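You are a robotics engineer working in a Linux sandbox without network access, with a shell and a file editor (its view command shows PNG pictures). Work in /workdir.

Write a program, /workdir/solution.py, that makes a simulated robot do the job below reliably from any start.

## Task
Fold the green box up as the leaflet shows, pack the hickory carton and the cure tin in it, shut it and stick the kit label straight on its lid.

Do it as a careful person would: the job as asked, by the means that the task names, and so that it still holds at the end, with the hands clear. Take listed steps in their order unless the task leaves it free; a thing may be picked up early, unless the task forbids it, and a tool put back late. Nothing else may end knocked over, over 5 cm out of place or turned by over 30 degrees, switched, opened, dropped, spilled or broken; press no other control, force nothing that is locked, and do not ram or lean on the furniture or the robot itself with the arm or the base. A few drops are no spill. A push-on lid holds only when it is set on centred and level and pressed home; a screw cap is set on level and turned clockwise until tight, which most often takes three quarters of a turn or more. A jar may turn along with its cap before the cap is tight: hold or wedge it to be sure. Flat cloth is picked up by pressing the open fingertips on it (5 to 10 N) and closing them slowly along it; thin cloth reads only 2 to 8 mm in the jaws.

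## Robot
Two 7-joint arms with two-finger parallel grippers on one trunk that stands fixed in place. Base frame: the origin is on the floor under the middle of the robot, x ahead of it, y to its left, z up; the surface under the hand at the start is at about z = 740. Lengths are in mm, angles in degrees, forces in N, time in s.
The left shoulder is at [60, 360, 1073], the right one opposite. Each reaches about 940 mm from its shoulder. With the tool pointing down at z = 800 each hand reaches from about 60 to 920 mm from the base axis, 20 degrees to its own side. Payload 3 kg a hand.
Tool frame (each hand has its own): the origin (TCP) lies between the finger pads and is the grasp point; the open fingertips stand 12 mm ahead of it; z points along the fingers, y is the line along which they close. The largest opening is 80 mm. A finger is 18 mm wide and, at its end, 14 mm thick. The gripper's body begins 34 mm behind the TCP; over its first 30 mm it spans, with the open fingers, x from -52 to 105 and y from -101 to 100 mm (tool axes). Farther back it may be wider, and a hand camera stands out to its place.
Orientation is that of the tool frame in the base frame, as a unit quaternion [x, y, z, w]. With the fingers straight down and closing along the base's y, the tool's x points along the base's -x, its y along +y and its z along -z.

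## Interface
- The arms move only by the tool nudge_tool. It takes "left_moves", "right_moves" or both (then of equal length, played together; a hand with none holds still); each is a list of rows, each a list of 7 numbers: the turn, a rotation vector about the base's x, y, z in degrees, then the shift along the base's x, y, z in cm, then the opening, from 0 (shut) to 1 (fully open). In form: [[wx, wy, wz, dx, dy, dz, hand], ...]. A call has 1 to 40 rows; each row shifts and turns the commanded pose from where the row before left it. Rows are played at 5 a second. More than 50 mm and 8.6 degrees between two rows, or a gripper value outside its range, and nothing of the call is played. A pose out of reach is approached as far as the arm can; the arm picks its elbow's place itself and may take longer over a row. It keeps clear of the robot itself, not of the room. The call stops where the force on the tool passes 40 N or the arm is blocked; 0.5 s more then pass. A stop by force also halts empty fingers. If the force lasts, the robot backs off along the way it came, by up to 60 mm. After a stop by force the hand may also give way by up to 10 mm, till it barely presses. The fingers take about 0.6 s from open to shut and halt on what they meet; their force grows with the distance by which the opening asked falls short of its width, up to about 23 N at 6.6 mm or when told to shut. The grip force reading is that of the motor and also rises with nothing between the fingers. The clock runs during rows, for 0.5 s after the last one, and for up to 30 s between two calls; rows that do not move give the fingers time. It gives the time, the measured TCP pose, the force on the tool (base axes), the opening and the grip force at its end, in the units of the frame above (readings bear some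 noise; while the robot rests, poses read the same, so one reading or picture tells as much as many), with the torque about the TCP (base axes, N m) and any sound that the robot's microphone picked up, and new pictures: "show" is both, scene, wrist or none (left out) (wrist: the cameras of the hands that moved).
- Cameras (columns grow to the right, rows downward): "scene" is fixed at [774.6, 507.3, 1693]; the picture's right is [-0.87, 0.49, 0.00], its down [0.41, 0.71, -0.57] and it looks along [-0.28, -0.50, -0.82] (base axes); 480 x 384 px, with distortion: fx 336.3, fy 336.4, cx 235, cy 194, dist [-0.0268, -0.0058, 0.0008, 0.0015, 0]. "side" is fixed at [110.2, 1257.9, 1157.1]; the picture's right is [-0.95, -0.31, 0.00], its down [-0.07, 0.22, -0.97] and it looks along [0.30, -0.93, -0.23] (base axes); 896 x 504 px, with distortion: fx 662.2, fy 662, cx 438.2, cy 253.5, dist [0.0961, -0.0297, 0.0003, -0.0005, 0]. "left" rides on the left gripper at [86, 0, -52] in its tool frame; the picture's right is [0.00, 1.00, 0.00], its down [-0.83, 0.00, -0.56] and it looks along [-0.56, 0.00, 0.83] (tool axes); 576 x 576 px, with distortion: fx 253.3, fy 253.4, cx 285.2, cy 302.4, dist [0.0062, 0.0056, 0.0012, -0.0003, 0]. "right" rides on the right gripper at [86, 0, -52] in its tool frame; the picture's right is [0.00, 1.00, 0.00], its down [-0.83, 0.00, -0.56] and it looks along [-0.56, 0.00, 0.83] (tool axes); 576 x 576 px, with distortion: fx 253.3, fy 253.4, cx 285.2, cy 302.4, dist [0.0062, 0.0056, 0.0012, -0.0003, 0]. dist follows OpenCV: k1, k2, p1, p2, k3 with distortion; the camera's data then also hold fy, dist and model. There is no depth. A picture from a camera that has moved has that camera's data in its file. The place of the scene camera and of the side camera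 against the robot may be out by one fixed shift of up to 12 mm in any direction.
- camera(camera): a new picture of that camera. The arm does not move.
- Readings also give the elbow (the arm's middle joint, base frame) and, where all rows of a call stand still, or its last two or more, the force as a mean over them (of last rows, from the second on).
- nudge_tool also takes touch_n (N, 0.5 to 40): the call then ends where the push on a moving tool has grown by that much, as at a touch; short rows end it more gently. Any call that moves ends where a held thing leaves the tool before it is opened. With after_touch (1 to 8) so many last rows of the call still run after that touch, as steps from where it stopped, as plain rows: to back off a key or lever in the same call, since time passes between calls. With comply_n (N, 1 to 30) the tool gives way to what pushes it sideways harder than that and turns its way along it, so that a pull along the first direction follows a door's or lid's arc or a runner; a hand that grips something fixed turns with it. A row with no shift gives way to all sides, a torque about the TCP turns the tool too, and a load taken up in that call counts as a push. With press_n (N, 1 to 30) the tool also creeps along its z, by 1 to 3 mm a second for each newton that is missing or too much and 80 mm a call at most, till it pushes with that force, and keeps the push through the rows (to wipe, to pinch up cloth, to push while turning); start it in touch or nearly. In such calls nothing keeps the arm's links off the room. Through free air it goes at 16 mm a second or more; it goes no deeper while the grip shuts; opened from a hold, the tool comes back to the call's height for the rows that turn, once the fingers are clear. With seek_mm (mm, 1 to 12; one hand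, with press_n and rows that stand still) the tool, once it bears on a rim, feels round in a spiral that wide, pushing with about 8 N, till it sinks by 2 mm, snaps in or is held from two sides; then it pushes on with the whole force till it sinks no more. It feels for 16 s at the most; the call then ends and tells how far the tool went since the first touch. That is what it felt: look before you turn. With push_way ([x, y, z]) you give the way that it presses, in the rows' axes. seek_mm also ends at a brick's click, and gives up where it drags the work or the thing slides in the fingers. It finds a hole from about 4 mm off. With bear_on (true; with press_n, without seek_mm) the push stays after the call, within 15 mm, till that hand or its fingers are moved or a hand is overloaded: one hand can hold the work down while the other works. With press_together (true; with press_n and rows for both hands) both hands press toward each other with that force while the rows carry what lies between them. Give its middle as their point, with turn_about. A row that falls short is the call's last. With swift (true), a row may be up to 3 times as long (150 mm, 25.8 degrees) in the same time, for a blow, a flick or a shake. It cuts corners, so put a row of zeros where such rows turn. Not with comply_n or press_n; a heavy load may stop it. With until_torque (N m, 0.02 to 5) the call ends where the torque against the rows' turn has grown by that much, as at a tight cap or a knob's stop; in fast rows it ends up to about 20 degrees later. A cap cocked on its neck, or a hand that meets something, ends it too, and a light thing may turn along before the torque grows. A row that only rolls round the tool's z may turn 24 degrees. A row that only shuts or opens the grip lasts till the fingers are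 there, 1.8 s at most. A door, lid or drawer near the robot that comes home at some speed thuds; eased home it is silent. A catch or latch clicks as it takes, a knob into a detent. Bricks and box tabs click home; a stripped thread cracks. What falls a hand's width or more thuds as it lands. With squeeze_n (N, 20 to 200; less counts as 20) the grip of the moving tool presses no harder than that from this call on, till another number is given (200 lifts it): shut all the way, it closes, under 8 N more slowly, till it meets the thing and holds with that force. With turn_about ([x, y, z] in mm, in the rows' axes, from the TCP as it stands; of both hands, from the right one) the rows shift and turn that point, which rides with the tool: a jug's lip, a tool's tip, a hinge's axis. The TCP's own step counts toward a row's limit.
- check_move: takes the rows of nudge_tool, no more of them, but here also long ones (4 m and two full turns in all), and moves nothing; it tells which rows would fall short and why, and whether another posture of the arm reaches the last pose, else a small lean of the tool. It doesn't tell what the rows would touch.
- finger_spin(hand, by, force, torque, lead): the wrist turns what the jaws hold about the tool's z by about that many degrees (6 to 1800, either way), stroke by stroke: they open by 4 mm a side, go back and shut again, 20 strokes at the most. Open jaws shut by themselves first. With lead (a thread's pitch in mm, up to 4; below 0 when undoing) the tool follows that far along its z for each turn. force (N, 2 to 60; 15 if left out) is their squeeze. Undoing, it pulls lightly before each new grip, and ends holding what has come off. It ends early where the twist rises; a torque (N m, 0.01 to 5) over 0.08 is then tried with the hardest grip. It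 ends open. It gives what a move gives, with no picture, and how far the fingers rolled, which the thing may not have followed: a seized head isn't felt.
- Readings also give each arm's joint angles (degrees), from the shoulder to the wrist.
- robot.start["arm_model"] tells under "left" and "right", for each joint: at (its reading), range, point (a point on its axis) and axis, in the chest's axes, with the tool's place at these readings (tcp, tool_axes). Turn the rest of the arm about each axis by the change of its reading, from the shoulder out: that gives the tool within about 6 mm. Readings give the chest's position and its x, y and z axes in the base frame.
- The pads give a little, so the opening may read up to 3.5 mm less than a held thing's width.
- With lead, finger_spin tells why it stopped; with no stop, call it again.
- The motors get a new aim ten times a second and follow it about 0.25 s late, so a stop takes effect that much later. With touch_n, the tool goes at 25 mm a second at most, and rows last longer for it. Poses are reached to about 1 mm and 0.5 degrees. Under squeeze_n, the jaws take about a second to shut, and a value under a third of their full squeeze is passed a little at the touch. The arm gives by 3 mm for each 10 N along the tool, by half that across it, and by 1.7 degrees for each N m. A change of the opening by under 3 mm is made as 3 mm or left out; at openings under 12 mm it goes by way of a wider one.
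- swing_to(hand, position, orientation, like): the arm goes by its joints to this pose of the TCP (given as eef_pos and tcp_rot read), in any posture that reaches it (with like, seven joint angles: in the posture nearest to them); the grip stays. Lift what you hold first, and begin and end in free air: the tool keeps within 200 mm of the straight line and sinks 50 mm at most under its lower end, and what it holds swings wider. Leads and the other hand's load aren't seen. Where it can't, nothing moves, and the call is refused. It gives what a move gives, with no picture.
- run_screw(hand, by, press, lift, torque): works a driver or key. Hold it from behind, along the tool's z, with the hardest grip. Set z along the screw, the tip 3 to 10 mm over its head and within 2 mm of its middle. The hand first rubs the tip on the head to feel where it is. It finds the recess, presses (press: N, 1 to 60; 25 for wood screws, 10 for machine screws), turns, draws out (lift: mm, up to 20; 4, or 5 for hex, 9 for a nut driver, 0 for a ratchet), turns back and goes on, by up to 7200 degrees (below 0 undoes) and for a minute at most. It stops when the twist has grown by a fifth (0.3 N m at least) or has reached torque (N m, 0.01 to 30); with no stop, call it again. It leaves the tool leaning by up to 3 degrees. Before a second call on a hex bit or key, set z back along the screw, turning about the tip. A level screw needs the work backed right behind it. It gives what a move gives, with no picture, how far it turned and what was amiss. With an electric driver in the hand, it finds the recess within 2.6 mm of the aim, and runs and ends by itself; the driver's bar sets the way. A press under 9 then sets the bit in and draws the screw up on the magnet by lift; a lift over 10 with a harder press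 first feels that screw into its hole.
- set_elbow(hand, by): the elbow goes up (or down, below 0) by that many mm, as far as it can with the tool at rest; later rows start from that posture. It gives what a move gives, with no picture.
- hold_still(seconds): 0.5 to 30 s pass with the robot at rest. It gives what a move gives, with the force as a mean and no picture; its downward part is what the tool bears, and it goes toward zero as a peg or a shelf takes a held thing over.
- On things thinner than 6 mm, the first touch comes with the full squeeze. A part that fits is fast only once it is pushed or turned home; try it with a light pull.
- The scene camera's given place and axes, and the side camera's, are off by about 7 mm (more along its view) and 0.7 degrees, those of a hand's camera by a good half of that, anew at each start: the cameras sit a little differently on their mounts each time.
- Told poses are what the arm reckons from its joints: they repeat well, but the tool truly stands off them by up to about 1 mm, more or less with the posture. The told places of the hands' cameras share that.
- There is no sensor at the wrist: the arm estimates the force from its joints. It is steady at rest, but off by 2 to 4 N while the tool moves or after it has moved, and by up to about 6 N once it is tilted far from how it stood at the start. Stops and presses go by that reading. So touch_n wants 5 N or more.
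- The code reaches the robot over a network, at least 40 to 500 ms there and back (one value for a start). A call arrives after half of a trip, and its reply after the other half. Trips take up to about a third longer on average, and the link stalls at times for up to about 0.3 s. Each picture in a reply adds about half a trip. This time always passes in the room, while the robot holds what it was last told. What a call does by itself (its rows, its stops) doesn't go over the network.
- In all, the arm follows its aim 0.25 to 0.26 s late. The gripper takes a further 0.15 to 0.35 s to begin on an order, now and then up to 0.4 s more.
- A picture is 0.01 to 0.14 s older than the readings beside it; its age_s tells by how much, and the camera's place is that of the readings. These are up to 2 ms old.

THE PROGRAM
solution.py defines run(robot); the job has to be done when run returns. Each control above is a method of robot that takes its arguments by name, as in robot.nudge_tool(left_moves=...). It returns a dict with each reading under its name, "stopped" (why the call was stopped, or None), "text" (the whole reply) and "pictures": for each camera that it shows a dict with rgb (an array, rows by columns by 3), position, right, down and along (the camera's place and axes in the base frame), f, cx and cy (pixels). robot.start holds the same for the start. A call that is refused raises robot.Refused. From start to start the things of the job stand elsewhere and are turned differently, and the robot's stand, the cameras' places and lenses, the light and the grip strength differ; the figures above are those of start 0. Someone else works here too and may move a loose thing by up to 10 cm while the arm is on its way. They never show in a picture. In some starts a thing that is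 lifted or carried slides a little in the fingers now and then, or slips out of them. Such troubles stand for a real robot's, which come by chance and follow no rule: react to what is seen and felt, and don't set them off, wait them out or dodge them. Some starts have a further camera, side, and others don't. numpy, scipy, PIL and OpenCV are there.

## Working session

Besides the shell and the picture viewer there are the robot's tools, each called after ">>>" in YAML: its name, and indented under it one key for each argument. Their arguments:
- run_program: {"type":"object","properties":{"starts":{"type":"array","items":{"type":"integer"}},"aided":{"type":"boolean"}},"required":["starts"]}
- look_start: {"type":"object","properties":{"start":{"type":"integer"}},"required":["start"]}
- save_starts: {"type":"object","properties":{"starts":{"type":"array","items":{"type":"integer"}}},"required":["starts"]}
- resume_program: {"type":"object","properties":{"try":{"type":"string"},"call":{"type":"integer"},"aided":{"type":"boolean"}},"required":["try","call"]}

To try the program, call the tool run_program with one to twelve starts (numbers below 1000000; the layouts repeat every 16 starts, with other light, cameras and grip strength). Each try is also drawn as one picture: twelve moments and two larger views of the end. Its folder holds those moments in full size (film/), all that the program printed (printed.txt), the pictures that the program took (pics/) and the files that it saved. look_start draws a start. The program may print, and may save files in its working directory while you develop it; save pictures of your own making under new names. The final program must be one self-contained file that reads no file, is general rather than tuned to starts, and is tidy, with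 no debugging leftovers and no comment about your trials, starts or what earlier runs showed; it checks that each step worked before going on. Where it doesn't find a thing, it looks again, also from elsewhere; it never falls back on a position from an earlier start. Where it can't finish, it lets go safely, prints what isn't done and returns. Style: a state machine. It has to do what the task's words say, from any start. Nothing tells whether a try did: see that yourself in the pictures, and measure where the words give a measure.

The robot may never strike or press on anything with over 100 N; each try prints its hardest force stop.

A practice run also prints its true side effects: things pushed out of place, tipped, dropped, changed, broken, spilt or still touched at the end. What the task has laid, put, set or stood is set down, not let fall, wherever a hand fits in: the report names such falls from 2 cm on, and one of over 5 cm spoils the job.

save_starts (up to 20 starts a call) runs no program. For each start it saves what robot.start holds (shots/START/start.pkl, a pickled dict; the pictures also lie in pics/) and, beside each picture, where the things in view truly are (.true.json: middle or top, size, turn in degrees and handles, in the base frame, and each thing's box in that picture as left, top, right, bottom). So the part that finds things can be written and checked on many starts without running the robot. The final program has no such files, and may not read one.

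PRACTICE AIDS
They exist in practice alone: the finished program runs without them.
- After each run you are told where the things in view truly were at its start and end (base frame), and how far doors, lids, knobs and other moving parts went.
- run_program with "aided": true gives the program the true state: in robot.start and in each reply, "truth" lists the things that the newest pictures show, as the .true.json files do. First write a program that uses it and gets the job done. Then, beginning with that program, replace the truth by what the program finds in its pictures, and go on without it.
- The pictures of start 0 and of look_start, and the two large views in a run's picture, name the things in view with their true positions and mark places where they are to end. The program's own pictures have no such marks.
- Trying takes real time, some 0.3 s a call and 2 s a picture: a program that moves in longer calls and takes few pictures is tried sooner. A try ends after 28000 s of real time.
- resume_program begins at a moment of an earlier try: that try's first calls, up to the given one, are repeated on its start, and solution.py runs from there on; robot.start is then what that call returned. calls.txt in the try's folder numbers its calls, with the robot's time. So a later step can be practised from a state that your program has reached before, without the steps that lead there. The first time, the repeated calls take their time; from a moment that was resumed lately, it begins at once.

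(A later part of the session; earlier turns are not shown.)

```bash
cd /workdir && cat src/d_plan.py
```

```text
# ---------------------------------------------------------------- where things go

WORK_YAW = -90.0        # the front wall faces the robot
MIDDLE = vec(0, 60, 0)  # of the flat blank
CAGES = (("front", "back"), ("front", "tuck"), ("front", "wing"), ("wing", "wing"))


def from_shoulder(side, points):
    return np.linalg.norm(points[..., :2] - SHOULDER[side], axis=-1)


def label_hand(label):
    """The hand that gets at the label's free end, and its turn there, leaning left as far as its reach asks."""
    for angle, side in product((0, 8, 15, 22, 29), (RIGHT, LEFT)):
        if in_reach(side, placed(label.pose, vec(-220 * sin(angle), -100, 0)), 295, 778):
            return side, lean(-angle) * upright(90 - 90 * side)
    return RIGHT, OUTWARD


class Places:
    """The poses of the box for the parts of the job, given the table's near edge and the label on its feeder."""

    def __init__(self, edge, label):
        feeder = placed(label.pose, outline_points(FEEDER[[0, 4, 6, 2]])[0])

        def off_feeder(x, y, room, v=-30):
            """This pose, or one farther left, so that the right hand has room beside the box at v."""
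            beside = feeder[np.abs(feeder[:, 0] - x - v) < 110, 1]
            return vec(x, max([y, *(beside + room)]), WORK_YAW)

        x = float(np.clip(500, edge + 85, edge + 235))
        self.flat = vec(edge + 165, 120, WORK_YAW)
        self.back = off_feeder(min(x, edge + 175), 120, 365)  # to raise the back wall
        self.work = {LEFT: vec(x, 120, WORK_YAW), RIGHT: off_feeder(x, 205, 410)}  # for a hand beside that side
        self.shut = off_feeder(x, 50, 235, 100) if label_hand(label)[0] == RIGHT else vec(x, 20, -70)


def in_reach(side, points, nearest=310, farthest=785):
    """Whether the hand gets to these points with its fingers down."""
    distance = from_shoulder(side, points)
    return (distance > nearest) & (distance < farthest)


def drawn_in(side, w, farthest):
    """A waypoint on the table, taken toward the shoulder where it lies farther out than that."""
    excess = max(0, from_shoulder(side, w.tip) - farthest)
    return moved(w, *excess * unit(SHOULDER[side] - w.tip[:2]), 0)


def hand_footprint(heading):
    """Points round the hand's body and camera, seen from above, from the middle of the fingertips."""
    points = [(x, y, 0) for x in (-31, 31) for y in (-100, -50, 0, 50, 100)] + [(-52, 0, 0), (70, 0, 0), (106, 0, 0)]
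    return upright(heading).apply(points)


def finger_extent(turn, normal):
    """How far the shut fingers stand out from their middle along a level direction."""
    return 9 * np.abs(normal @ turn.apply(X)) + 14 * np.abs(normal @ turn.apply(Y))


def slide_paths(start, goal):
    """Ways for the flat blank, as poses: over to where it can turn freely, round, and on to its goal."""
    turn = wrap(goal[2] - start[2])
    first, last = placed(start, MIDDLE) + Z * start[2], placed(goal, MIDDLE) + Z * (start[2] + turn)
    paths = []
    for nearer in (0, 25, 50, 75, 100):
        pivot = last - X * nearer
        keys = [first, pivot - Z * turn, pivot, last] if abs(turn) > 45 or nearer else [first, last]
        path = np.vstack([first] + [np.linspace(old, new, int(np.linalg.norm((new - old) / (20, 20, 5))) + 2)[1:]
                                    for old, new in zip(keys, keys[1:])])
        paths.append(path - rot(Z, path[:, 2:]).apply(MIDDLE))
    return paths


def notch(kind, side):
    """An inner corner of the blank's outline: a point and an outward normal for each of its edges."""
    edges = {"front": (((167, -80, 0), X), ((180, -66, 0), -Y)),
             "back": (((167, 80, 0), X), ((180, 66, 0), Y)),
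             "wing": (((142, 126.6, 0), vec(0.073, 0.997, 0)), ((130, 153, 0), vec(0.843, -0.539, 0))),
             "tuck": (((95, 280, 0), X), ((97, 254.7, 0), vec(0.332, 0.943, 0)))}[kind]
    return [(vec(*point) * (side, 1, 1), normal * (side, 1, 1)) for point, normal in edges]


def in_notch(edges, poses, turn, play):
    """Where the shut fingers stand in a notch of the blank at these poses, play away from both edges."""
    yaws = rot(Z, poses[:, 2:])
    normals = np.stack([yaws.apply(normal) for _, normal in edges], axis=1)
    points = np.stack([yaws.apply(point) + poses * (1, 1, 0) for point, _ in edges], axis=1)
    levels = np.sum(normals * points, axis=2) + finger_extent(turn, normals) + play
    return np.linalg.solve(normals[..., :2], levels[..., None])[..., 0] @ np.eye(2, 3)


def run_lengths(flags):
    """For each entry, how many in a row are set from there on."""
    stops = np.where(np.r_[flags, False], len(flags), np.arange(len(flags) + 1))
    return np.minimum.accumulate(stops[::-1])[:0:-1] - np.arange(len(flags))


def cages_along(path, room):
    """Cover a path with cages: a finger of each hand in two opposite notches of the blank.

    Gives, for each stretch, {side: (notch, turn)} and its poses. The last may end short of the goal.
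    """
    options = []
    for (near, far), flip, order in product(CAGES, SIDES, (1, -1)):
        notches = dict(zip(SIDES, (notch(near, flip), notch(far, -flip))[::order]))
        turns, lengths, tips = {}, {}, {}
        for side in SIDES:
            turns[side], runs = [], []
            for heading in (180, 150, 210, 120, 240, 180 + 90 * side):
                tips[side] = in_notch(notches[side], path, upright(heading), 6)
                clearance = room.clearance(tips[side][:, None] + hand_footprint(heading)).min(axis=1)
                turns[side].append(upright(heading))
                runs.append(run_lengths(in_reach(side, tips[side]) & (clearance > 5)))
            lengths[side] = np.array(runs)
        across = unit(tips[LEFT] - tips[RIGHT])[:, 1]
        length = np.min([run_lengths(across > cos(58))] + [lengths[side].max(axis=0) for side in SIDES], axis=0)
        options.append((length + 0.3 * np.maximum(across, 0) + 0.5 * (far != "wing"), notches, turns, lengths))
    stretches, first = [], 0
    while first < len(path) - 1:
        merit, notches, turns, lengths = max(options, key=lambda option: option[0][first])
        count = int(merit[first])
        if count < 2:
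            break
        cage = {side: (notches[side], turns[side][np.argmax(lengths[side][:, first] >= count)]) for side in SIDES}
        stretches.append((cage, path[first:first + count]))
        first += count - 1
    return stretches


def next_cage(paths, room):
    """The first stretch of the best of these paths; None if the hands cannot get at the blank."""
    def cost(plan):
        rank, stretches = plan
        return np.linalg.norm((stretches[-1][1][-1] - paths[rank][-1]) / (8, 8, 1)) + len(stretches) + 0.3 * rank

    plans = [(rank, stretches) for rank, path in enumerate(paths) if (stretches := cages_along(path, room))]
    return min(plans, key=cost)[1][0] if plans else None


def work_area(start, places):
    """The cells that the blank, the box and the hands beside them will pass over."""
    poses = np.vstack(slide_paths(start, places.flat)[::2] + [places.back])
    hulls = [hull for pose in poses for hull in Box.flat(pose).hulls()]
    hulls.append(placed(places.work[LEFT], block((-345, 120), (-75, 135), [0])))
    hulls.append(placed(places.work[RIGHT], block((-150, 205), (-140, 300), [0])))
    return ndimage.distance_transform_edt(~Plan.cover(hulls)) * Plan.CELL < 30


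def footprint(lie, margin=0):
    return placed(lie.pose, slab(lie.size[0] + 2 * margin, lie.size[1] + 2 * margin, 0, 0))


def parking_place(lie, banned, room, edge):
    """The nearest pose at which an item is out of the way and the left hand has room; or None."""
    grid = Plan.grid(0)
    usable = in_reach(LEFT, grid, 370, 755) & (grid[..., 1] > 0)
    usable &= (grid[..., 0] > edge + 75) & (grid[..., 0] < edge + 480)
    best = np.inf, None
    for heading in (90, 135, 180, 225):
        covered = correlate(banned.astype(np.float32), Plan.stencil([slab(*lie.size[:2], 0, 0)], heading, 80))
        spots = grid[usable & (covered < 0.5)]
        clearance = room.clearance(spots[:, None] + hand_footprint(heading)).min(axis=1)
        costs = np.linalg.norm(spots[:, :2] - lie.pose[:2], axis=1) + 10 * np.maximum(60 - clearance, 0)
        costs += 2 * np.maximum(from_shoulder(LEFT, spots) - 660, 0)
        costs[clearance < 10] = np.inf
        if len(costs) and costs.min() < best[0]:
            best = costs.min(), vec(*spots[np.argmin(costs), :2], heading)
    return best[1]
```

```bash
cd /workdir && cat src/e_folds.py
```

```text
# ---------------------------------------------------------------- moves on the box, in its own frame

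FRONT_CREASE = vec(0, -HALF_V, CARD / 2)
BACK_CREASE = vec(0, HALF_V, CARD / 2)
LID_CREASE = BACK_CREASE + Z * WALL_HEIGHT
ROLL_V = -28.0  # where a side wall is rolled, clear of the upright lid
FLOOR_HOLDER = rot(X, -40) * FORWARD


def ray(angle):
    """The direction at an angle over the table, from +v toward -v."""
    return vec(0, cos(angle), sin(angle))


def hold_down(arms, side, spot, turn, force):
    """Pin the card to the table with the open fingertips."""
    arms.one(side, [way((*spot, 14), turn, 80)], step=45)
    if not arms.one(side, [way((*spot, -5), turn, 80)], step=2, touch_n=5):
        raise Trouble("no card under the fingers")
    arms.press(side, force, rows=5, bear_on=True)


def pin_floor(arms, v):
    """The left hand pins the floor: the nearer to the front wall, the less that wall levers it up."""
    hold_down(arms, LEFT, (-40, v), FLOOR_HOLDER, 25)


def pinch(arms, side, thickest=8):
    arms.one(side, [jaws(0)] * 2)
    if not 0.8 < arms.gap(side) < thickest:
        raise Trouble(f"the {HAND[side]} hand has {arms.gap(side):.1f} mm in its jaws")


def unpinch(arms, side, *shifts):
    """Open the jaws, draw the hand back and then shift it, with u counted toward its own side."""
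    clear = drawn_back(arms.at(side), 45)
    arms.one(side, [jaws(45)] * 3 + [clear] + [moved(clear, side * u, v, z) for u, v, z in shifts])


def leave_front_wall(arms, side):
    unpinch(arms, side, (0, -35, 15), (150, -35, 45))


def leave_tuck(arms, side):
    unpinch(arms, side, (200, 0, 40))


def pinch_front_wall(arms, side, angle, u=60, tilt=10):
    """Take the front wall from above and stand it upright. Gives the grip."""
    grip = way((u, -HALF_V, 42), lean(tilt) * OUTWARD, 56)
    wall = -HALF_V - 42 * cos(angle) / 2
    arms.sided(side, [way((200, -100, 240), grip.turn, 56), way((u + 15, -100, 140), grip.turn),
                      way((u, wall - 2, 82), grip.turn)], step=35)
    arms.ease_in(side, [mirrored(side, way((u, wall, 42), grip.turn))])
    arms.sided(side, [grip])
    pinch(arms, side)
    return mirrored(side, grip._replace(gap=0))


def carry_box(arms, side, grip, pose):
    """Slide the pinched box to a pose, which becomes the frame."""
    arms.one(side, [moved(grip, 0, 0, 4)], step=4)
    arms.frame = pose
    arms.one(side, [moved(grip, 0, 0, 4)], step=15, angle=4)
    arms.one(side, [grip], step=2)


def prise_front_wall(arms, angle):
    """Push a corner of the fingers against the edge of the low wall and lift the wall by friction.

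    Gives the v of the wall's crease, for the blank slides a little.
    """
    turn, toe, u, crease = lean(10) * cornered(rot(Z, 20) * FORWARD, Y), vec(-9, -14, 0), 15, -HALF_V

    def on_edge(wall, radius):
        spot = vec(u, crease, table - 5 * (angle > 0)) + radius * ray(180 - wall)
        return way((*spot[:2], max(spot[2], table)), turn, spot=toe)

    def toe_now():
        return arms.at(RIGHT).tip + turn.apply(toe)

    arms.one(RIGHT, [way((u, -35, z), turn, 0, toe) for z in (70, 8.5)], step=45)
    arms.one(RIGHT, [way((u, -35, 3.5), turn, spot=toe)], step=4)
    arms.press(RIGHT, 6)
    table = toe_now()[2] - CARD - 0.4
    arms.one(RIGHT, [way((u, v, 12 + 90 * sin(angle)), turn, spot=toe) for v in (-35, -140)])
    pin_floor(arms, 8)
    for _ in range(3):
        radius = WALL_HEIGHT - 5
        arms.one(RIGHT, [on_edge(angle, radius + 14), STILL], step=5)
        idle = arms.force(RIGHT)[1]
        for _ in range(6):
            arms.one(RIGHT, [on_edge(angle, radius), STILL], step=4, loaded=True)
            push = idle - arms.force(RIGHT)[1]
            if push > 7:
                break
            radius -= max(1.5, 0.7 * (8 - push))
        shift = toe_now()[1] + WALL_HEIGHT * cos(angle) - crease
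        crease, radius = crease + shift, radius + shift
        arms.one(RIGHT, [on_edge(wall, radius) for wall in (1, 2, 3, 4, 5.5, 7, *range(9, 46, 3)) if wall > angle],
                 step=4, loaded=True)
        if idle - arms.force(RIGHT)[1] > 3.5:
            arms.one(RIGHT, [on_edge(wall, radius) for wall in range(49, 66, 4)] + [on_edge(55, 85)], step=6, loaded=True)
            return crease
        arms.one(RIGHT, [way((u, crease - 80, z), turn, spot=toe) for z in (45, 12)], step=15)
    raise Trouble("the front wall does not come up")


def fold_front_wall(arms, angle):
    """The left hand pins the floor; the right one bends the front wall far past upright."""
    def behind(wall, off=0):
        edge = vec(55, crease, CARD / 2) + (WALL_HEIGHT + off) * ray(180 - wall) + CARD / 2 * ray(270 - wall)
        turn = rot(X, np.interp(wall, (70, 130), (20, 28))) * FORWARD
        return way(edge - 10.5 * ray(180 - max(wall, 70)), turn, 0, (-9, 0, 0))

    crease = -HALF_V
    arms.both({LEFT: [way((-130, 60, 240), FORWARD, 80), way((-70, 65, 110), FLOOR_HOLDER)],
               RIGHT: [way((150, -60, 240), FORWARD, 0), way((30, -90, 110), rot(Z, 20) * FORWARD)]}, step=45)
    if angle < 16:
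        crease = prise_front_wall(arms, angle * (angle > 5))
    else:
        pin_floor(arms, 8)
    arms.one(RIGHT, [behind(45, 35), behind(13, 25)], step=15)
    arms.one(RIGHT, [behind(wall) for wall in (*range(17, 102, 6), 89, 77, 65, 53, 41)], step=7, loaded=True)
    arms.one(LEFT, [moved(arms.at(LEFT), 0, 0, 10)])
    pin_floor(arms, 32)
    arms.one(RIGHT, [behind(wall) for wall in range(47, 133, 6)], step=7, loaded=True)
    for wall in (145, 151, 156, 160, 163, 166, 169, 172, 175):
        arms.one(RIGHT, [behind(wall), STILL], step=10, loaded=True)
        if arms.at(RIGHT).tip[2] < 23.5 or np.linalg.norm(arms.force(RIGHT)) > 26:
            break
    arms.one(RIGHT, [behind(wall) for wall in range(130, 69, -12)] + [behind(70, 65)], step=15)
    arms.one(LEFT, [way((-60, 50, 110), FLOOR_HOLDER), way((-150, 40, 200), FORWARD)], step=40)


def crease_back_wall(arms, grip):
    """The left hand pins the lid; the right one lifts the floor by the front wall, about the back crease."""
    def lifted(angle):
        return swung(swung(grip, FRONT_CREASE, X, min(0.75 * angle, 44)), BACK_CREASE, X, -angle)

    holder = lean(17, 180) * upright(180)
    arms.one(LEFT, [way((-70, 215, 110), holder, 80)], step=40)
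    hold_down(arms, LEFT, (-70, 215), holder, 21)
    arms.one(RIGHT, [lifted(angle) for angle in np.linspace(0, 77, 19)[1:]], step=14, loaded=True)
    arms.one(RIGHT, [lifted(angle) for angle in range(72, 39, -6)], step=20, loaded=True)
    arms.one(LEFT, [way((-75, 215, 40), holder), way((-220, 210, 170), holder)], step=40)
    arms.one(RIGHT, [lifted(angle) for angle in range(36, -1, -6)], step=20, loaded=True)
    leave_front_wall(arms, RIGHT)


def fold_back_wall(arms, slope, u):
    """The right hand pins a side flap; the left one draws the lid over by its far edge, at u."""
    def behind(angle):
        turn = rot(X, np.interp(angle, (45, 80), (10, 0))) * FORWARD
        overlap = np.interp(angle, (35, 90), (34, 24))
        spot = vec(u, HALF_V, 0) + 252 * ray(angle) - overlap * (Z if angle < 90 else ray(angle))
        return way(spot, turn, 0, (9, 0, 0))

    holder = lean(12) * OUTWARD
    start = moved(behind(slope), 0, 25, 0)
    arms.both({LEFT: [way((-150, 120, 330), FORWARD, 0), moved(start, 0, -10, 75)],
               RIGHT: [way((229, 0, 130), holder, 80)]}, step=45)
    hold_down(arms, RIGHT, (229, 0), holder, 20)
    arms.one(LEFT, [start, behind(slope)], step=20)
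    arms.one(LEFT, [behind(angle) for angle in np.linspace(slope, 156, 24)[1:]], step=28, loaded=True)
    arms.one(LEFT, [behind(angle) for angle in range(145, 49, -8)] + [moved(behind(49), 0, 0, 110)], step=36)
    arms.one(RIGHT, [way((230, 0, 120), holder)], step=40)


def fold_back_ear(arms, side, wall):
    """One finger goes behind the ear and takes it in, past its place."""
    def behind(ear, off=0):
        tilt = wall if off else np.interp(ear, (0, 90, 150), (min(wall + 14, 90), wall, 39))
        spot = BACK_CREASE + WALL_U * X + rot(X, tilt).apply(42 * Y + rot(Y, -ear).apply((50, 0, -10 - off)))
        leaning = lean(np.interp(ear, (50, 110), (35, 24)), np.interp(ear, (30, 95), (0, -30)))
        return way(spot, leaning * upright(np.interp(ear, (5, 95), (0, -90))), 70, (0, -42, 0))

    start = behind(0, 14)
    arms.sided(side, [moved(start, 45, 0, 130), moved(start, 45, 0, 20), start], step=35)
    arms.sided(side, [behind(ear) for ear in range(10, 161, 10)], step=15, angle=8.5, loaded=True)
    arms.sided(side, [behind(ear) for ear in range(135, 78, -14)] + [moved(behind(80), 25, -15, 60)], step=20)


def fold_front_ear(arms, side):
    def before(ear, off=0):
        normal = rot(Z, ear).apply(-Y)
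        spot = vec(WALL_U, -HALF_V, 42) + rot(Z, ear).apply(46 * X)
        return way(spot + normal * (CARD / 2 + finger_extent(FORWARD, normal) + off), lean(12) * FORWARD, 0)

    start = before(-40, 8)
    arms.sided(side, [moved(start, 20, 0, 75), moved(start, 0, 0, 45), start], step=35)
    arms.sided(side, [before(ear) for ear in range(-30, 161, 10)], step=15, loaded=True)
    arms.sided(side, [before(ear) for ear in range(144, 79, -16)] + [moved(before(80), 30, 0, 80)], step=25)


def raise_side_flap(arms, side, grip, wall_is_loose):
    """The other hand tips the box by the front wall, so that a finger gets under the flap and creases it."""
    def under(u, v, z, tilt=40):
        return way((u, v, z), lean(tilt) * FORWARD, 80, (0, -40, 0))

    def swing(angle):
        return under(HALF_U + 118 * cos(angle), np.interp(angle, (20, 70), (-35, -5)), CARD / 2 + 118 * sin(angle),
                     np.interp(angle, (20, 90), (40, 15)))

    arms.sided(side, [under(275, -35, 130), under(275, -35, 14)], step=35)
    tipped = swung(swung(grip, FRONT_CREASE, X, 24 * wall_is_loose), HALF_V * Y, X, -24)
    arms.one(-side, [tipped], step=15)
    arms.sided(side, [under(226, -35, 14)], step=15)
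    arms.one(-side, [grip], step=10)
    arms.press(-side, 10, bear_on=True)
    arms.sided(side, [swing(angle) for angle in range(14, 95, 8)], step=20, loaded=True)
    arms.sided(side, [swing(angle) for angle in range(85, 39, -9)] + [moved(swing(40), 30, 0, 70)], step=25)


def astride_wall(u, z, tilt, gap):
    """The jaws astride a side wall, the outer finger's inner face at u."""
    return way((u, ROLL_V, z), lean(tilt) * FORWARD, gap, (0, -gap / 2, 0))


def behind_flap(u, z):
    """The back of the inner finger at (u, z)."""
    return way((u, ROLL_V, z), lean(14) * FORWARD, 42, (0, 35, 0))


def over_wall(angle):
    """Behind the inner wall where it stands at an angle over the side wall's top."""
    radius = np.interp(angle, (20, 80), (42, 48))
    return behind_flap(104 - radius * cos(angle), 68 + radius * sin(angle))


def curl_side_flap(arms, side, slope):
    """Push the sloping flap up with the back of a finger, and begin to roll its end over the ears."""
    def up(angle):
        radius = np.interp(angle, (30, 70), (123, 114))
        return behind_flap(HALF_U + radius * cos(angle), CARD / 2 + radius * sin(angle))

    start = up(min(slope, 38) - 8)
    arms.sided(side, [behind_flap(255, 170), behind_flap(255, start.tip[2] + 8), moved(start, 14, 0, 0)], step=35)
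    arms.sided(side, [up(angle) for angle in np.linspace(min(slope, 38) - 8, 90, 10)], step=16, loaded=True)
    arms.sided(side, [over_wall(angle) for angle in (80, 70, 60, 50, 40)], step=10, loaded=True)


def gather_side_flap(arms, side):
    """Draw a flap that is curled already, but has sprung open, back over the ears."""
    arms.sided(side, [behind_flap(245, 170), behind_flap(125, 130), behind_flap(125, 90)], step=35)
    arms.sided(side, [behind_flap(118, 68), behind_flap(90, 66), behind_flap(66, 66)], step=8, loaded=True)


def seat_side_wall(arms, side):
    """Close the jaws on the curled flap and press it down. Gives True where its tabs are home."""
    def play(*keys):
        arms.sided(side, [w for key in keys for w in (astride_wall(*key), STILL)], step=6, loaded=True, giving=True)

    arms.sided(side, [over_wall(20), over_wall(12), astride_wall(112, 45, 10, 42), astride_wall(112, 34, 0, 42)],
               step=7, loaded=True)
    clicks = arms.clicks
    for outer in (110, 111.5, 108.5, 110):
        # Leaning inward, the inner finger lifts the wall, so that its tabs ride over the floor.
        play((113, 30, -8, 32), (113, 30, -10, 24), (113, 30, -10, 19), (112, 30, -8, 14))
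        play((outer + 1, 30, -4, 10), (outer, 28, 0, 10))
        if arms.gap(side) < 11:
            arms.press(side, 22, rows=8, giving=True)
            play((outer + 2, arms.at(side).tip[2] + 5, 0, 14))
            arms.press(side, 16, rows=6, giving=True)
            if arms.clicks > clicks or 19 < arms.at(side).tip[2] < 22.4:
                return True
    return False


def leave_side_wall(arms, side):
    arms.one(side, [moved(arms.at(side), 0, 0, 10)] + [jaws(28)] * 2, giving=True)
    arms.sided(side, [astride_wall(119, 100, 0, 28), way((220, -40, 170), FORWARD)])


def on_tuck(back, slope, tuck, gap, u=0):
    """Astride the tuck flap, for given angles of the back wall, the lid over the table and the tuck."""
    spot = BACK_CREASE + u * X + WALL_HEIGHT * ray(back) + LID_LENGTH * ray(slope) + 34 * ray(slope + tuck)
    return way(spot, rot(X, max(slope + tuck, 72) - 90) * OUTWARD, gap)


def hold_by_tuck(arms, side, box, back, slope, u=0):
    """Pinch the tuck, bring the back wall and the lid to the given angles and lean on them."""
    now, goal = vec(box["back"], box.lid_slope, box["tuck"]), vec(back, slope, 0)
    start = on_tuck(*now, 64, u)
    above = drawn_back(start, 50)
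    arms.sided(side, [way((220, 40, 310), OUTWARD, 64), way((u + 40, above.tip[1] - 20, 290), above.turn), above, start],
               step=35)
    pinch(arms, side)
    steps = int(np.abs(goal - now).max() / 5) + 2
    arms.sided(side, [on_tuck(*angles, 0, u) for angles in np.linspace(now, goal, steps)[1:]], step=15)
    arms.press(side, 7, bear_on=True)


def fold_wing(arms, side, slope):
    """Hook the wing, take it round to the lid's inner face and squeeze it flat there."""
    tilt = rot(X, slope - 90)

    def hooked(wing):
        radius, finger = (46, 49) if wing < 90 else (np.interp(wing, (90, 120), (32, 44)), 35)
        spot = LID_CREASE + LID_U * X + tilt.apply(rot(Z, -wing).apply((radius, CARD / 2, 76)))
        return way(spot, tilt * lean(np.interp(wing, (60, 120), (55, 74))) * OUTWARD, 70, (0, finger, 0))

    def astride(u, gap):
        return way(LID_CREASE + LID_U * X + tilt.apply((u, -2, 76)), hooked(128).turn, gap)

    start, clear = hooked(-14), way((260, 40, 280), OUTWARD)
    arms.sided(side, [clear, moved(start, 70, 0, 50), moved(start, 40, 0, 0), start], step=35, angle=8.5)
    arms.sided(side, [hooked(wing) for wing in (0, 15, 30, 45, 60, 75, 89, 100, 114, 128)], step=12, loaded=True)
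    for gap in (40, 22, 11):
        arms.sided(side, [astride(-27, gap), STILL, STILL], step=12, loaded=True)
    arms.sided(side, [astride(-27, 60), STILL, STILL, astride(20, 60), astride(80, 60)], step=12)
    arms.sided(side, [clear], step=35, angle=8.5)


def fold_tuck(arms, side, u):
    """With the tuck in the jaws, lay the lid back under it until the crease is bent past square."""
    arms.sided(side, [on_tuck(90, 88 - 66 * t, 106 * t, 0, u) for t in np.linspace(0, 1, 21)[1:]], step=20, loaded=True)
    arms.sided(side, [on_tuck(90, 22 + 43 * t, 106 - 56 * min(1, 1.3 * t), 0, u) for t in np.linspace(0, 1, 9)[1:]],
               step=20, loaded=True)


def shut_lid(arms, slope, tuck):
    """The left hand bends the tuck under and steers it in behind the front wall; the right one backs the box."""
    def driving(lid, flap, tilt, gap=None):
        corner, turn = LID_CREASE + LID_LENGTH * ray(lid), rot(X, tilt) * OUTWARD
        outer = corner + CARD / 2 * ray(lid + flap - 90)
        if gap is None:
            normal = ray(lid - 90)
            gap = (corner + CARD / 2 * normal - outer - 35 * ray(lid + flap)) @ normal / (ray(tilt) @ normal)
        extra = 14 if lid + flap < 179 + tilt else 0
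        return way(outer + (35 + extra) * ray(lid + flap), turn, gap, (0, gap / 2 + extra, 0))

    def drive(old, new, steps):
        keys = np.linspace(old, new, steps + 1)[1:]
        keys[:, 0] = np.maximum(keys[:, 0], slope)
        arms.sided(LEFT, [driving(*key) for key in keys], step=8, loaded=True, giving=True)

    def on_lid(lid, gap, tilt):
        spot = LID_CREASE + 86 * ray(lid) + CARD / 2 * ray(lid - 90)
        return way(spot, rot(X, tilt) * OUTWARD, gap, (0, -gap / 2, 0))

    backstop = rot(Y, 22) * rot(X, -32) * upright(90)
    start = driving(slope, tuck - 15, 0, 70)
    arms.one(RIGHT, [way((330, 60, 200), upright(45), 80)], step=35)
    arms.sided(LEFT, [way((200, 20, 320), OUTWARD, 70), moved(start, 0, 0, 45), start], step=35)
    drive((slope, tuck - 15, 0, 70), (slope, tuck, 0, 70), 2)
    drive((slope, tuck, 0, 70), (88, tuck + 10, 0, 70), 5)
    drive((88, tuck + 10, 0, 70), (100, 78, 0, 70), 5)
    drive((100, 80, 0, 70), (122, 88, 12, 70), 5)
    arms.one(RIGHT, [way(spot, backstop) for spot in ((180, 105, 140), (100, 105, 70), (40, 100, 41), (40, 75, 41))])
    drive((122, 88, 12, 70), (130, 95, 15, 56), 4)
    drive((130, 95, 15), (140, 115, 20), 5)
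    drive((140, 115, 20), (149, 115, 25), 3)
    drive((149, 115, 25), (157, 115, 28), 3)
    drive((157, 115, 28), (164, 110, 28), 3)
    arms.sided(LEFT, [on_lid(*key) for key in np.linspace((165, 52, 28), (167, 70, 24), 5)], step=8, loaded=True)
    arms.sided(LEFT, [on_lid(171, 70, 20), on_lid(175, 70, 16), on_lid(179, 70, 12)], step=6, loaded=True)
    arms.one(RIGHT, [way((40, 100, 45), backstop), way((180, 105, 140), backstop), way((260, 60, 220), upright(45))])
    arms.press(LEFT, 12, rows=8)
    arms.sided(LEFT, [way((0, -75, 120), OUTWARD), way((60, -75, 200), OUTWARD)], step=20)


# ---------------------------------------------------------------- moves with the other things

ITEM_GRIP = lean(-8) * OUTWARD
LABEL_SPOT = vec(19, 0, WALL_HEIGHT + CARD)  # where the leaflet shows it, in the box frame
LABEL_SLOPE = rot(X, -58)                    # of the label as it hangs from the tilted jaws
PRESSER = rot(X, -29) * upright(90)


def draw_item_in(arms, lie):
    """On the table: press on an item that lies too far out to be gripped, and slide it toward the left shoulder."""
    inward = SHOULDER[LEFT] - lie.pose[:2]
    heading = np.degrees(np.arctan2(inward[1], inward[0]))
    top = way((*lie.pose[:2] + 10 * unit(inward), lie.size[2]), lean(20, heading) * upright(heading), 20)
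    arms.one(LEFT, [drawn_in(LEFT, moved(top, 0, 0, 120), 740), moved(top, 0, 0, 25)])
    if arms.one(LEFT, [moved(top, 0, 0, -5)], step=3, touch_n=6):
        arms.press(LEFT, 8, rows=0, path=[drawn_in(LEFT, arms.at(LEFT), 715)], step=8)
    arms.one(LEFT, [drawn_in(LEFT, moved(arms.at(LEFT), 0, 0, 80), 760)])


def over_feeder(side, level, gap=None):
    """In the label's frame: from where the hand's camera sees the label."""
    return way((-30 * side, 0, 205), level, gap)


def peel_label(arms, side, level):
    """In the label's frame: hook its free end up with the top of a finger pad, pinch it and peel it off."""
    def astride(v, z, gap=80):
        tilt = np.interp(z, (55, 70), (18 + 1.4 * sag, 13))
        return way((0, v, z - sag), rot(X, tilt) * level, gap, (0, side * gap / 2, 0))

    sag = 9 * abs(level.apply(X)[2])  # of a fingertip's corner, where the hand leans
    arms.one(side, [astride(-68, 130), astride(-68, 90)])
    arms.ease_in(side, [astride(-68, 70), astride(-66, 55), astride(-46, 55)])
    arc = (-46, 63), (-44, 69.5), (-40, 76.5), (-34.5, 82.5), (-28, 87)
    arms.one(side, [astride(*spot) for spot in arc], step=3, loaded=True)
    arms.one(side, [astride(-28, 87, gap) for gap in (*range(72, -1, -8), 0)])
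    arms.one(side, [astride(-24, 104, 0)], step=4)
    arms.one(side, [astride(-12, 140, 0)], step=6)
    arms.one(side, [astride(0, 180, 0), over_feeder(side, level)], step=10)


def press_on_lid(arms, side, v, turn, gap, stay=False):
    """Press the label on the lid with the fingertips."""
    u = LABEL_SPOT[0]
    arms.one(side, [way((u, v, 85), turn, gap), STILL, way((u, v, 73), turn)], step=25)
    if not arms.one(side, [way((u, v, 56), turn)], step=3, touch_n=6):
        raise Trouble("no lid under the fingers")
    arms.press(side, 10, bear_on=stay)
    if not stay:
        arms.one(side, [way((u, v, 85), turn)], step=15)


def offer_label(arms, side, level):
    """Bring the label over the lid, sloping down toward its back edge."""
    u = LABEL_SPOT[0]
    arms.one(side, [way((u, 0, 260), level)], step=20)
    arms.unwind(side)
    arms.one(side, [way((u, 0, z), rot(X, 45) * level) for z in (200, 170)], step=20)


def lay_label(arms, side, held):
    """Set the label's far edge on the lid, have the other hand press it there and slide out from under it.

    held is the label's pose in its own plane, from the fingertips.
    """
    level, turn = upright(90 - 90 * side), rot(ray(45), -held[2]) * arms.at(side).turn
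    aside, along, _ = local(held, vec(0, 0, 0))
    edge, free_length = LABEL_SPOT + vec(aside, LABEL_LENGTH / 2, 0), LABEL_LENGTH / 2 - along

    def lowered(angle, short=0):
        return way(edge + (free_length - short) * ray(180 - angle), turn, 0)

    arms.one(-side, [way((LABEL_SPOT[0], 90, 125), PRESSER)])
    arms.one(side, [moved(lowered(52, -2), 0, 0, 20), lowered(52, -2)], step=6)
    arms.one(side, [lowered(45), lowered(38), lowered(30, 0.5), lowered(22, 1), lowered(17, 2), lowered(12, 3)], step=4)
    press_on_lid(arms, -side, 42, PRESSER, 0, stay=True)
    arms.one(side, [jaws(20)] * 3)
    arms.one(side, [way((edge[0], -75, 88), turn)], step=3)
    arms.one(side, [way((edge[0], -82, 105), rot(X, 35) * level), way((side * 160, -62, 115), level),
                    way((side * 280, 0, 240), level)])
    arms.one(-side, [moved(arms.at(-side), 0, 0, 20)])


def smooth_label(arms, side):
    arms.one(side, [way((LABEL_SPOT[0], 45, 130), upright(90))])
    for v, gap in ((45, 40), (22, 20), (0, 40), (-22, 20), (-45, 40)):
        press_on_lid(arms, side, v, upright(90), gap)
```

```bash
cd /workdir && cat src/f_job.py
```

```text
# ---------------------------------------------------------------- the job

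class Job:
    """The state machine. Each state looks, hands over if its part is done, and else acts and comes again."""

    VISITS = 10

    def __init__(self, robot):
        self.arms = Arms(robot)
        self.mounts = {side: np.zeros(6) for side in SIDES}
        self.visits = Counter()
        self.box = self.room = self.label = None
        self.edge = 0.0        # the x of the table's near edge
        self.lies = {}
        self.packed = set()
        self.views = []        # the pictures of the last look
        self.worked = []       # creases that were bent since the last look
        self.fresh = False     # nothing was touched since the last look
        self.taken_from = None  # the grip at which the carried item was picked up

    def run(self, state=None):
        state = state or self.survey
        while state:
            self.visits[state] += 1
            if self.visits[state] > self.VISITS:
                print(f"Not done: could not {state.__doc__}, so the steps after it were left out too.")
                break
            try:
                state = state()
            except Trouble as trouble:
                print(f"{state.__name__}: {trouble}")
                self.let_go()
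        self.let_go()

    def let_go(self):
        """Put back what is carried, open both hands and take them up; one that steadies the box goes last."""
        arms = self.arms
        arms.frame, self.fresh = TABLE, False
        first, last = sorted(SIDES, key=lambda side: (arms.pinches(side), -arms.at(side).tip[2]))
        for side in (first, last, first):
            try:
                if side == LEFT and self.taken_from and arms.gap(LEFT) > arms.asked_gap[LEFT] + 1.5:
                    rise = max(0, 115 - arms.at(LEFT).tip[2])
                    arms.one(LEFT, [moved(arms.at(LEFT), 0, 0, rise), moved(self.taken_from, 0, 0, 100)], step=20)
                    self.set_down(self.taken_from, 80)
                if arms.at(side).tip[2] < 270:
                    clear = drawn_back(arms.at(side), 50)
                    apart = np.clip(260 - side * (arms.at(-side).tip[1] - clear.tip[1]), 0, 120)
                    above = drawn_in(side, moved(clear, 0, -side * apart / 3, max(0, 170 - clear.tip[2])), 750)
                    high = way(clear.tip * (1, 1, 0) + (0, -side * apart, 300), straightened(clear.turn))
                    path = [clear, above, drawn_in(side, high, 720)]
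                    arms.one(side, [jaws(arms.gap(side) + 36)] * 3 + path, step=20, giving=True)
                    arms.unwind(side)
            except Trouble as trouble:
                print(f"letting go: {trouble}")
        self.taken_from = None

    # ------------------------------------------------------------ looking

    def snap(self, paths, step=45):
        """Play {side: waypoints}, come to rest and give the views of these hands."""
        self.arms.both({side: path + [STILL] * 2 for side, path in paths.items()}, step, 8.4, show="wrist")
        return [View(self.arms, side, self.mounts[side]) for side in paths]

    def lookout(self, side, v=20):
        """The way to a place from which this hand's camera sees the whole box."""
        goal, here = mirrored(side, way((250, v, 360), lean(20) * OUTWARD, 80)), self.arms.at(side)
        path = []
        if here.tip[2] < 280:
            path.append(Way(vec(side * max(side * here.tip[0], 230), max(here.tip[1], -30), 290)))
        if (goal.turn * here.turn.inv()).magnitude() > np.radians(130):
            path.append(way((side * 230, v, 320), FORWARD))
        return path + [goal]

    def look(self):
        """Measure the box with both hand cameras, and make its frame the arms' frame."""
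        box, arms = self.box, self.arms
        if not self.fresh:
            views = []
            for v in (20, -70, 110):
                middle = placed(box.pose, MIDDLE * (box["back"] < 30))
                arms.frame = vec(np.clip(middle[0] - 60 * (box["back"] < 30), 420, 600), np.clip(middle[1], 0, 210), WORK_YAW)
                views = self.snap({side: self.lookout(side, v) for side in SIDES})
                if follow_box(box, views, self.worked) > 0.5:
                    break
                if box["back"] < 30 and (blank := find_blank(views)):
                    box.state[:3] = blank.pose
            else:
                raise Trouble("the box does not look as it should")
            for side in SIDES:
                arms.unwind(side)
            self.worked, self.fresh, self.views = [], True, views
        arms.frame = box.pose.copy()
        return box

    def bend(self, creases):
        """Note what the creases should come to in the move that follows."""
        for crease, angle in creases.items():
            self.box[crease] = angle
        self.worked, self.fresh = self.worked + list(creases), False

    def bring_box(self, side, grip, goal):
        if self.is_off(goal, 8, 2):
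            self.box.state[:3] = goal
            carry_box(self.arms, side, grip, goal)
        self.fresh = False

    def stands_at(self, goal):
        """Whether the box, its walls rolled, stands at this pose. If not, it is taken there."""
        if not self.is_off(goal, 25, 6):
            return True
        self.bring_box(RIGHT, pinch_front_wall(self.arms, RIGHT, 90, 36), goal)
        leave_front_wall(self.arms, RIGHT)
        return False

    def is_off(self, goal, distance, angle):
        pose = self.box.pose
        return np.linalg.norm(pose[:2] - goal[:2]) > distance or abs(wrap(pose[2] - goal[2])) > angle

    @property
    def places(self):
        return Places(self.edge, self.label)

    # ------------------------------------------------------------ states

    def survey(self):
        """find the things on the table"""
        again = self.visits[self.survey] - 1
        self.arms.frame, views = vec(35 * (again % 3), 45 * wrap(again, 3), 0), []
        for left, right in (((400, 300, 180), (400, -150, 180)), ((540, 330, 90), (540, -100, 120)),
                            ((540, 200, 269), (540, -200, 270))):
            views += self.snap({side: [way((x, y, 300), upright(heading), 80)]
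                                for side, (x, y, heading) in zip(SIDES, (left, right))})
        self.box = find_blank(views)
        if self.box is None:
            raise Trouble("the blank is not in sight")
        spread = np.r_[20, 20, 10, np.zeros(len(SLOT))]
        fit_edges(self.box, views, spread, (12, 8))
        if fit_edges(self.box, views, spread, mounts=list(self.mounts.values())) < 0.7:
            raise Trouble("the blank is not clearly seen")
        self.edge = find_table_edge(views)
        self.label = find_label(views, self.edge)
        self.lies = {item: find_item(item, views, self.edge) for item in ITEMS}
        if self.label is None or None in self.lies.values():
            raise Trouble("the label, the carton or the tin is not in sight")
        self.room = Room(views, self.edge, self.box.hulls() + [footprint(lie) for lie in self.lies.values()],
                         [placed(self.label.pose, FEEDER * 1.08)])
        self.arms.one(LEFT, [way((500, 300, 300), upright(180))], step=45, angle=8.4)
        return self.clear_table

    def clear_table(self):
        """move the carton and the tin out of the way"""
        banned = work_area(self.box.pose, self.places)
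        in_way = [item for item in ITEMS if (banned & Plan.cover([footprint(self.lies[item], -8)])).any()]
        if not in_way:
            return self.place_blank
        item = max(in_way, key=lambda item: self.lies[item].pose[1])
        lie = self.locate(item)
        others = Plan.cover([footprint(self.lies[other], 45) for other in ITEMS if other != item])
        goal = parking_place(lie, banned | others, self.room, self.edge)
        if goal is None:
            raise Trouble(f"there is no room for the {item.name}")
        height = self.pick(item, 17, 34)
        place = way((*goal[:2], height), rot(Z, goal[2]) * ITEM_GRIP)
        self.arms.one(LEFT, [moved(place, 0, 0, 34)])
        self.lies[item] = Lie(goal, lie.size)
        self.set_down(place, 80)
        self.locate(item)
        return self.clear_table

    def place_blank(self):
        """slide the blank to where it is folded"""
        arms = self.arms
        self.look()
        if not self.is_off(self.places.flat, 22, 5) and self.box.pose[0] > self.places.flat[0] - 10:
            return self.raise_front
        plan = next_cage(slide_paths(self.box.pose, self.places.flat), self.room)
        if plan is None:
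            raise Trouble("there is no way to get at the blank")
        cage, poses = plan

        def caged(stages):
            paths = {}
            for side, (edges, turn) in cage.items():
                inward = -rot(Z, poses[:, 2].mean()).apply(edges[0][1] + edges[1][1])
                rise = 0.4 * min(arms.jolts[side], 2)
                paths[side] = [way(in_notch(edges, pose[None], turn, play)[0] + Z * (z + rise), cornered(turn, inward), 0)
                               for pose, z, play in stages]
            return paths

        arms.frame, self.fresh = TABLE, False
        arms.both(caged([(poses[0], 150, 9)]), step=45, angle=8.4)
        for side in SIDES:
            arms.unwind(side, 30)
        arms.both(caged([(poses[0], 14, 9)]), step=45)
        arms.both(caged([(poses[0], 1.1, 9), (poses[0], 1.1, 3)]), step=3)
        arms.both(caged([(pose, 1.1, 3) for pose in poses[1:]]), step=11, loaded=True)
        self.box.state[:3] = poses[-1]
        arms.both(caged([(poses[-1], 3, 8), (poses[-1], 150, 8)]), step=40)
        return self.place_blank

    def raise_front(self):
        """fold up the front wall"""
        box = self.look()
        if box["front"] > (83 if self.visits[self.raise_front] < 7 else 75):
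            return self.raise_back
        if box["front"] < 12 and self.is_off(self.places.flat, 26, 8):
            return self.place_blank
        angle = box["front"]
        self.bend({"front": 86, ("front ear", LEFT): -24, ("front ear", RIGHT): -24})
        fold_front_wall(self.arms, angle)
        return self.raise_front

    def raise_back(self):
        """fold up the back wall"""
        arms, box = self.arms, self.look()
        if box["back"] > 52:
            return self.fold_ears
        slope = box["back"] + 0.75 * box["lid"]
        if slope < 22:
            grip, slope = pinch_front_wall(arms, RIGHT, box["front"]), 27
            self.bring_box(RIGHT, grip, self.places.back)
            self.bend({"back": slope})
            crease_back_wall(arms, grip)
        self.bend({"back": 64})
        u = next((u for u in (-20, 0, 20) if in_reach(LEFT, placed(box.pose, vec(u, -165, 0)), 285)), 35)
        fold_back_wall(arms, slope, u)
        return self.raise_back

    def fold_ears(self):
        """fold in the four ears"""
        arms, box = self.arms, self.look()
        for side in SIDES:
            ears = [ear for ear in ("back ear", "front ear") if box[ear, side] < 58]
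            if ears:
                grip = pinch_front_wall(arms, -side, box["front"], 68, 17)
                self.bring_box(-side, grip, self.places.work[side])
                arms.press(-side, 8, bear_on=True)
                self.bend({(ear, side): 78 for ear in ears})
                if "back ear" in ears:
                    fold_back_ear(arms, side, box["back"])
                if "front ear" in ears:
                    fold_front_ear(arms, side)
                leave_front_wall(arms, -side)
                return self.fold_ears
        return self.raise_sides

    def raise_sides(self):
        """fold up the side walls"""
        arms, box = self.arms, self.look()
        for side in SIDES:
            if box["outer", side] < 30:
                grip = pinch_front_wall(arms, -side, box["front"])
                self.bring_box(-side, grip, self.places.work[side])
                self.bend({("outer", side): 42})
                raise_side_flap(arms, side, grip, not box.firm)
                leave_front_wall(arms, -side)
                return self.raise_sides
        return self.roll_right

    def roll_right(self):
        """roll the right wall over its ears"""
        return self.roll(RIGHT, self.roll_right, self.roll_left)

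    def roll_left(self):
        """roll the left wall over its ears"""
        return self.roll(LEFT, self.roll_left, self.pack)

    def is_rolled(self, side):
        return self.box["outer", side] > 80 and self.box["rim", side] + self.box["inner", side] > 160

    def roll(self, side, again, onward):
        arms, box = self.arms, self.look()
        if self.is_rolled(side):
            box.lock(side)
            return onward
        if box["outer", side] < 20:
            return self.raise_sides
        first, grip = not box.firm, None
        if not first or self.is_off(self.places.work[side], 30, 12):
            grip = pinch_front_wall(arms, -side, box["front"])
            self.bring_box(-side, grip, self.places.work[side])
        if first and grip:
            leave_front_wall(arms, -side)
            return again
        slope, curled = box["outer", side], box["rim", side] + box["inner", side] > 60
        if first:
            hold_by_tuck(arms, -side, box, *((88, 102) if curled else (72, 86)), 30)
        else:
            arms.press(-side, 10, bear_on=True)
        self.bend({("outer", side): 50, ("rim", side): 45, ("inner", side): 60})
        if curled:
            gather_side_flap(arms, side)
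        else:
            curl_side_flap(arms, side, slope)
        if first:
            arms.press(-side, 7, path=[mirrored(-side, on_tuck(88, 102, 0, 0, 30))], step=8, bear_on=True)
        if seat_side_wall(arms, side):
            box.state[[SLOT[name, side] for name in ("outer", "rim", "inner", "front ear", "back ear")]] = 90
            box["front"] = box["back"] = 90
            self.worked = [("outer", side)]
            if first:
                self.bend({"lid": -8})
                arms.sided(-side, [on_tuck(87, slope, 0, 0, 30) for slope in (95, 88, 81, 74, 67, 60, 67, 74)], step=20)
        leave_side_wall(arms, side)
        (leave_tuck if first else leave_front_wall)(arms, -side)
        return again

    def pack(self):
        """pack the carton and the tin"""
        arms, box = self.arms, self.look()
        self.packed |= {item for item in ITEMS if lies_in_box(item, self.views, box.pose)}
        for item, u in zip(ITEMS, (40, -40)):
            if item not in self.packed:
                self.fresh = False
                self.locate(item)
                height = self.pick(item, 10, 95)
                arms.frame = box.pose.copy()
                turn = lean(-np.sign(u) * 8) * rot(Z, -90) * ITEM_GRIP
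                views = self.snap({LEFT: [way((-260, -25, height + 96), turn), way((u, -25, height + 96), turn)]}, 30)
                held = find_item(item, views, self.edge, 96)
                v = -25 - local(box.pose, held.pose * (1, 1, 0))[1] if held else 0
                arms.ease_in(LEFT, [way((u, v, height + 74), turn), way((u, v + 5, height + 39), turn)])
                self.set_down(way((u, v + 5, height + CARD + 6), turn), self.lies[item].size[1] + 12)
                arms.one(LEFT, [way((u, -30, 115), turn), way((-230, -30, 150), turn)])
                return self.pack
        return self.fold_wings

    def fold_wings(self):
        """fold in the lid's wings"""
        arms, box = self.arms, self.look()
        sides = [side for side in SIDES if box["wing", side] < 66]
        if not sides:
            return self.fold_tuck
        side = sides[0]
        if self.stands_at(self.places.work[side]):
            self.bend({("wing", side): 85})
            hold_by_tuck(arms, -side, box, 90, 101)
            fold_wing(arms, side, 101)
            leave_tuck(arms, -side)
        return self.fold_wings

    def fold_tuck(self):
        """crease the tuck flap"""
        arms, box = self.arms, self.look()
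        if box["tuck"] > 35:
            return self.shut
        if self.stands_at(self.places.work[RIGHT]):
            grip = pinch_front_wall(arms, LEFT, 90, 36)
            arms.press(LEFT, 10, bear_on=True)
            hold_by_tuck(arms, RIGHT, box, 90, 88, 52)
            self.bend({"lid": -28, "tuck": 53})
            fold_tuck(arms, RIGHT, 52)
            leave_tuck(arms, RIGHT)
            self.bring_box(LEFT, grip, self.places.shut)
            leave_front_wall(arms, LEFT)
        return self.fold_tuck

    def shut(self):
        """shut the lid"""
        arms, box = self.arms, self.look()
        if box.lid_slope > 168:
            return self.stick_label
        if box.lid_slope < 100 and not self.stands_at(self.places.shut):
            return self.shut
        slope, tuck = box.lid_slope, min(box["tuck"], 56)  # seen edge on, it may read as folded flat
        self.bend({"lid": 90})
        box["tuck"] = box["wing", LEFT] = box["wing", RIGHT] = 90
        shut_lid(arms, slope, tuck)
        return self.shut

    def stick_label(self):
        """stick the label on the lid"""
        arms, box = self.arms, self.look()
        if self.label_on_lid():
            return self.press_label
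        self.fresh = False
        side, level = label_hand(self.label)
        self.face_label(side, level)
        peel_label(arms, side, level)
        if fit_edges(Label(self.label.pose, self.label.state[3]), self.snap({side: []}), vec(3, 3, 2, 0)) > 0.6:
            raise Trouble("the label is still on its feeder")
        arms.frame = box.pose.copy()
        offer_label(arms, side, level)
        lay_label(arms, side, self.held_label(side))
        return self.press_label

    def press_label(self):
        """press the label down"""
        self.look()
        self.fresh = False
        smooth_label(self.arms, -label_hand(self.label)[0])
        return self.finish

    def finish(self):
        """check the result"""
        if self.look().lid_slope < 168:
            print("Not done: the lid has come open again.")
        elif not self.label_on_lid():
            print("Not done: the label does not lie straight in its place on the lid.")

    # ------------------------------------------------------------ items and label

    def face_label(self, side, level):
        """Measure the label from near by with the hand that is to peel it, and make its frame the arms' frame."""
        arms = self.arms
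        if side == LEFT:
            arms.frame = TABLE
            arms.one(RIGHT, [way((520, -400, 360), upright(270)), way((440, -760, 340), upright(270))], step=45)
            arms.one(LEFT, [way((440, 0, 280), upright(90))], step=45)
        arms.frame = self.label.pose.copy()
        views = self.snap({side: [over_feeder(side, level, 80)]})
        if fit_edges(self.label, views, vec(6, 6, 3, 0)) < 0.75:
            arms.frame = TABLE
            for x, y in ((560, -200), (460, -80)):
                views += self.snap({side: [way((x, y, 300), upright(180 + 90 * side))]})
            self.label = find_label(views, self.edge) or self.label
            raise Trouble("the label is not where it was")
        arms.frame = self.label.pose.copy()

    def held_label(self, side):
        """The pose of the label that hangs from this hand, as the other one sees it against the lid."""
        arms = self.arms
        plane = rot(Z, arms.frame[2]) * LABEL_SLOPE, arms.on_table(side).tip
        views = self.snap({-side: [way((-side * 210, 110, 220), upright(90 + 45 * side), 0),
                                   way((LABEL_SPOT[0], 115, 170), PRESSER)]}, 40)
        label = Label(vec(0, 32, 0), 0, plane)
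        if fit_edges(label, views, vec(10, 15, 8, 5), (18, 8, 4, 3)) < 0.6:
            print("The label is not clearly seen in the jaws; it is laid as it was gripped.")
            return vec(0, 30, 0)
        return label.pose

    def label_on_lid(self):
        pose = self.box.pose
        label = Label(vec(*placed(pose, LABEL_SPOT)[:2], pose[2]), LABEL_SPOT[2])
        return fit_edges(label, self.views, vec(6, 6, 4, 0)) > 0.6 and abs(label.pose[2] - pose[2]) < 5

    def locate(self, item):
        """Look at an item from near by; where it is gone, look for it all over the left of the table."""
        self.arms.frame, views = TABLE, []
        x, y = self.lies[item].pose[:2]
        for spot, heading in (((np.clip(x - 20, 400, 760), np.clip(y, 200, 620), 190), 180), ((450, 300, 300), 180),
                              ((600, 330, 300), 90), ((600, 200, 300), 180), ((600, 250, 300), 260)):
            views += self.snap({LEFT: [way(spot, upright(heading), 80)]})
            lie = find_item(item, views, self.edge)
            if lie:
                self.lies[item] = lie
                return lie
        raise Trouble(f"the {item.name} is not in sight")

    def pick(self, item, depth, lift):
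        """Take an item across its width with the left hand and lift it. Gives the fingertips' height on it."""
        arms = self.arms
        for _ in range(4):
            pose, size = self.lies[item]
            if from_shoulder(LEFT, pose) > 768:
                draw_item_in(arms, self.lies[item])
                self.locate(item)
                continue
            headings = [180 + wrap(pose[2] + flip - 180) for flip in (0, 180)]
            heading = max((h for h in headings if 70 <= h <= 265),
                          key=lambda h: min(20, self.room.clearance(pose * (1, 1, 0) + hand_footprint(h)).min()) - abs(h - 180) / 100)
            grip = way((*pose[:2], size[2] - depth), rot(Z, heading) * ITEM_GRIP, 80)
            lie = find_item(item, self.snap({LEFT: [moved(grip, 0, 0, depth + z) for z in (120, 60)]}), self.edge)
            if lie is None:
                self.locate(item)
                continue
            self.lies[item] = lie
            if np.linalg.norm(lie.pose[:2] - pose[:2]) < 8 and abs(wrap(lie.pose[2] - pose[2], 180)) < 6:
                break
        else:
            raise Trouble(f"the {item.name} does not keep still")
        arms.one(LEFT, [moved(grip, 0, 0, depth + 8)])
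        arms.ease_in(LEFT, [grip])
        arms.one(LEFT, [jaws(size[1] - 6)] * 2)
        if abs(arms.gap(LEFT) - size[1] + 1.5) > 3:
            raise Trouble(f"the {item.name} is not in the jaws")
        self.taken_from = grip._replace(gap=None)
        arms.one(LEFT, [moved(self.taken_from, 0, 0, lift)])
        return grip.tip[2]

    def set_down(self, place, gap):
        """Lower the carried item until it stands, at place or a little above it, and let go."""
        arms = self.arms
        arms.one(LEFT, [moved(place, 0, 0, 14)])
        arms.one(LEFT, [moved(place, 0, 0, -1)], step=4, touch_n=6)
        arms.one(LEFT, [jaws(gap)] * 3 + [moved(place, 0, 0, 55)._replace(gap=gap)])
        self.taken_from = None


def run(robot):
    Job(robot).run()
```

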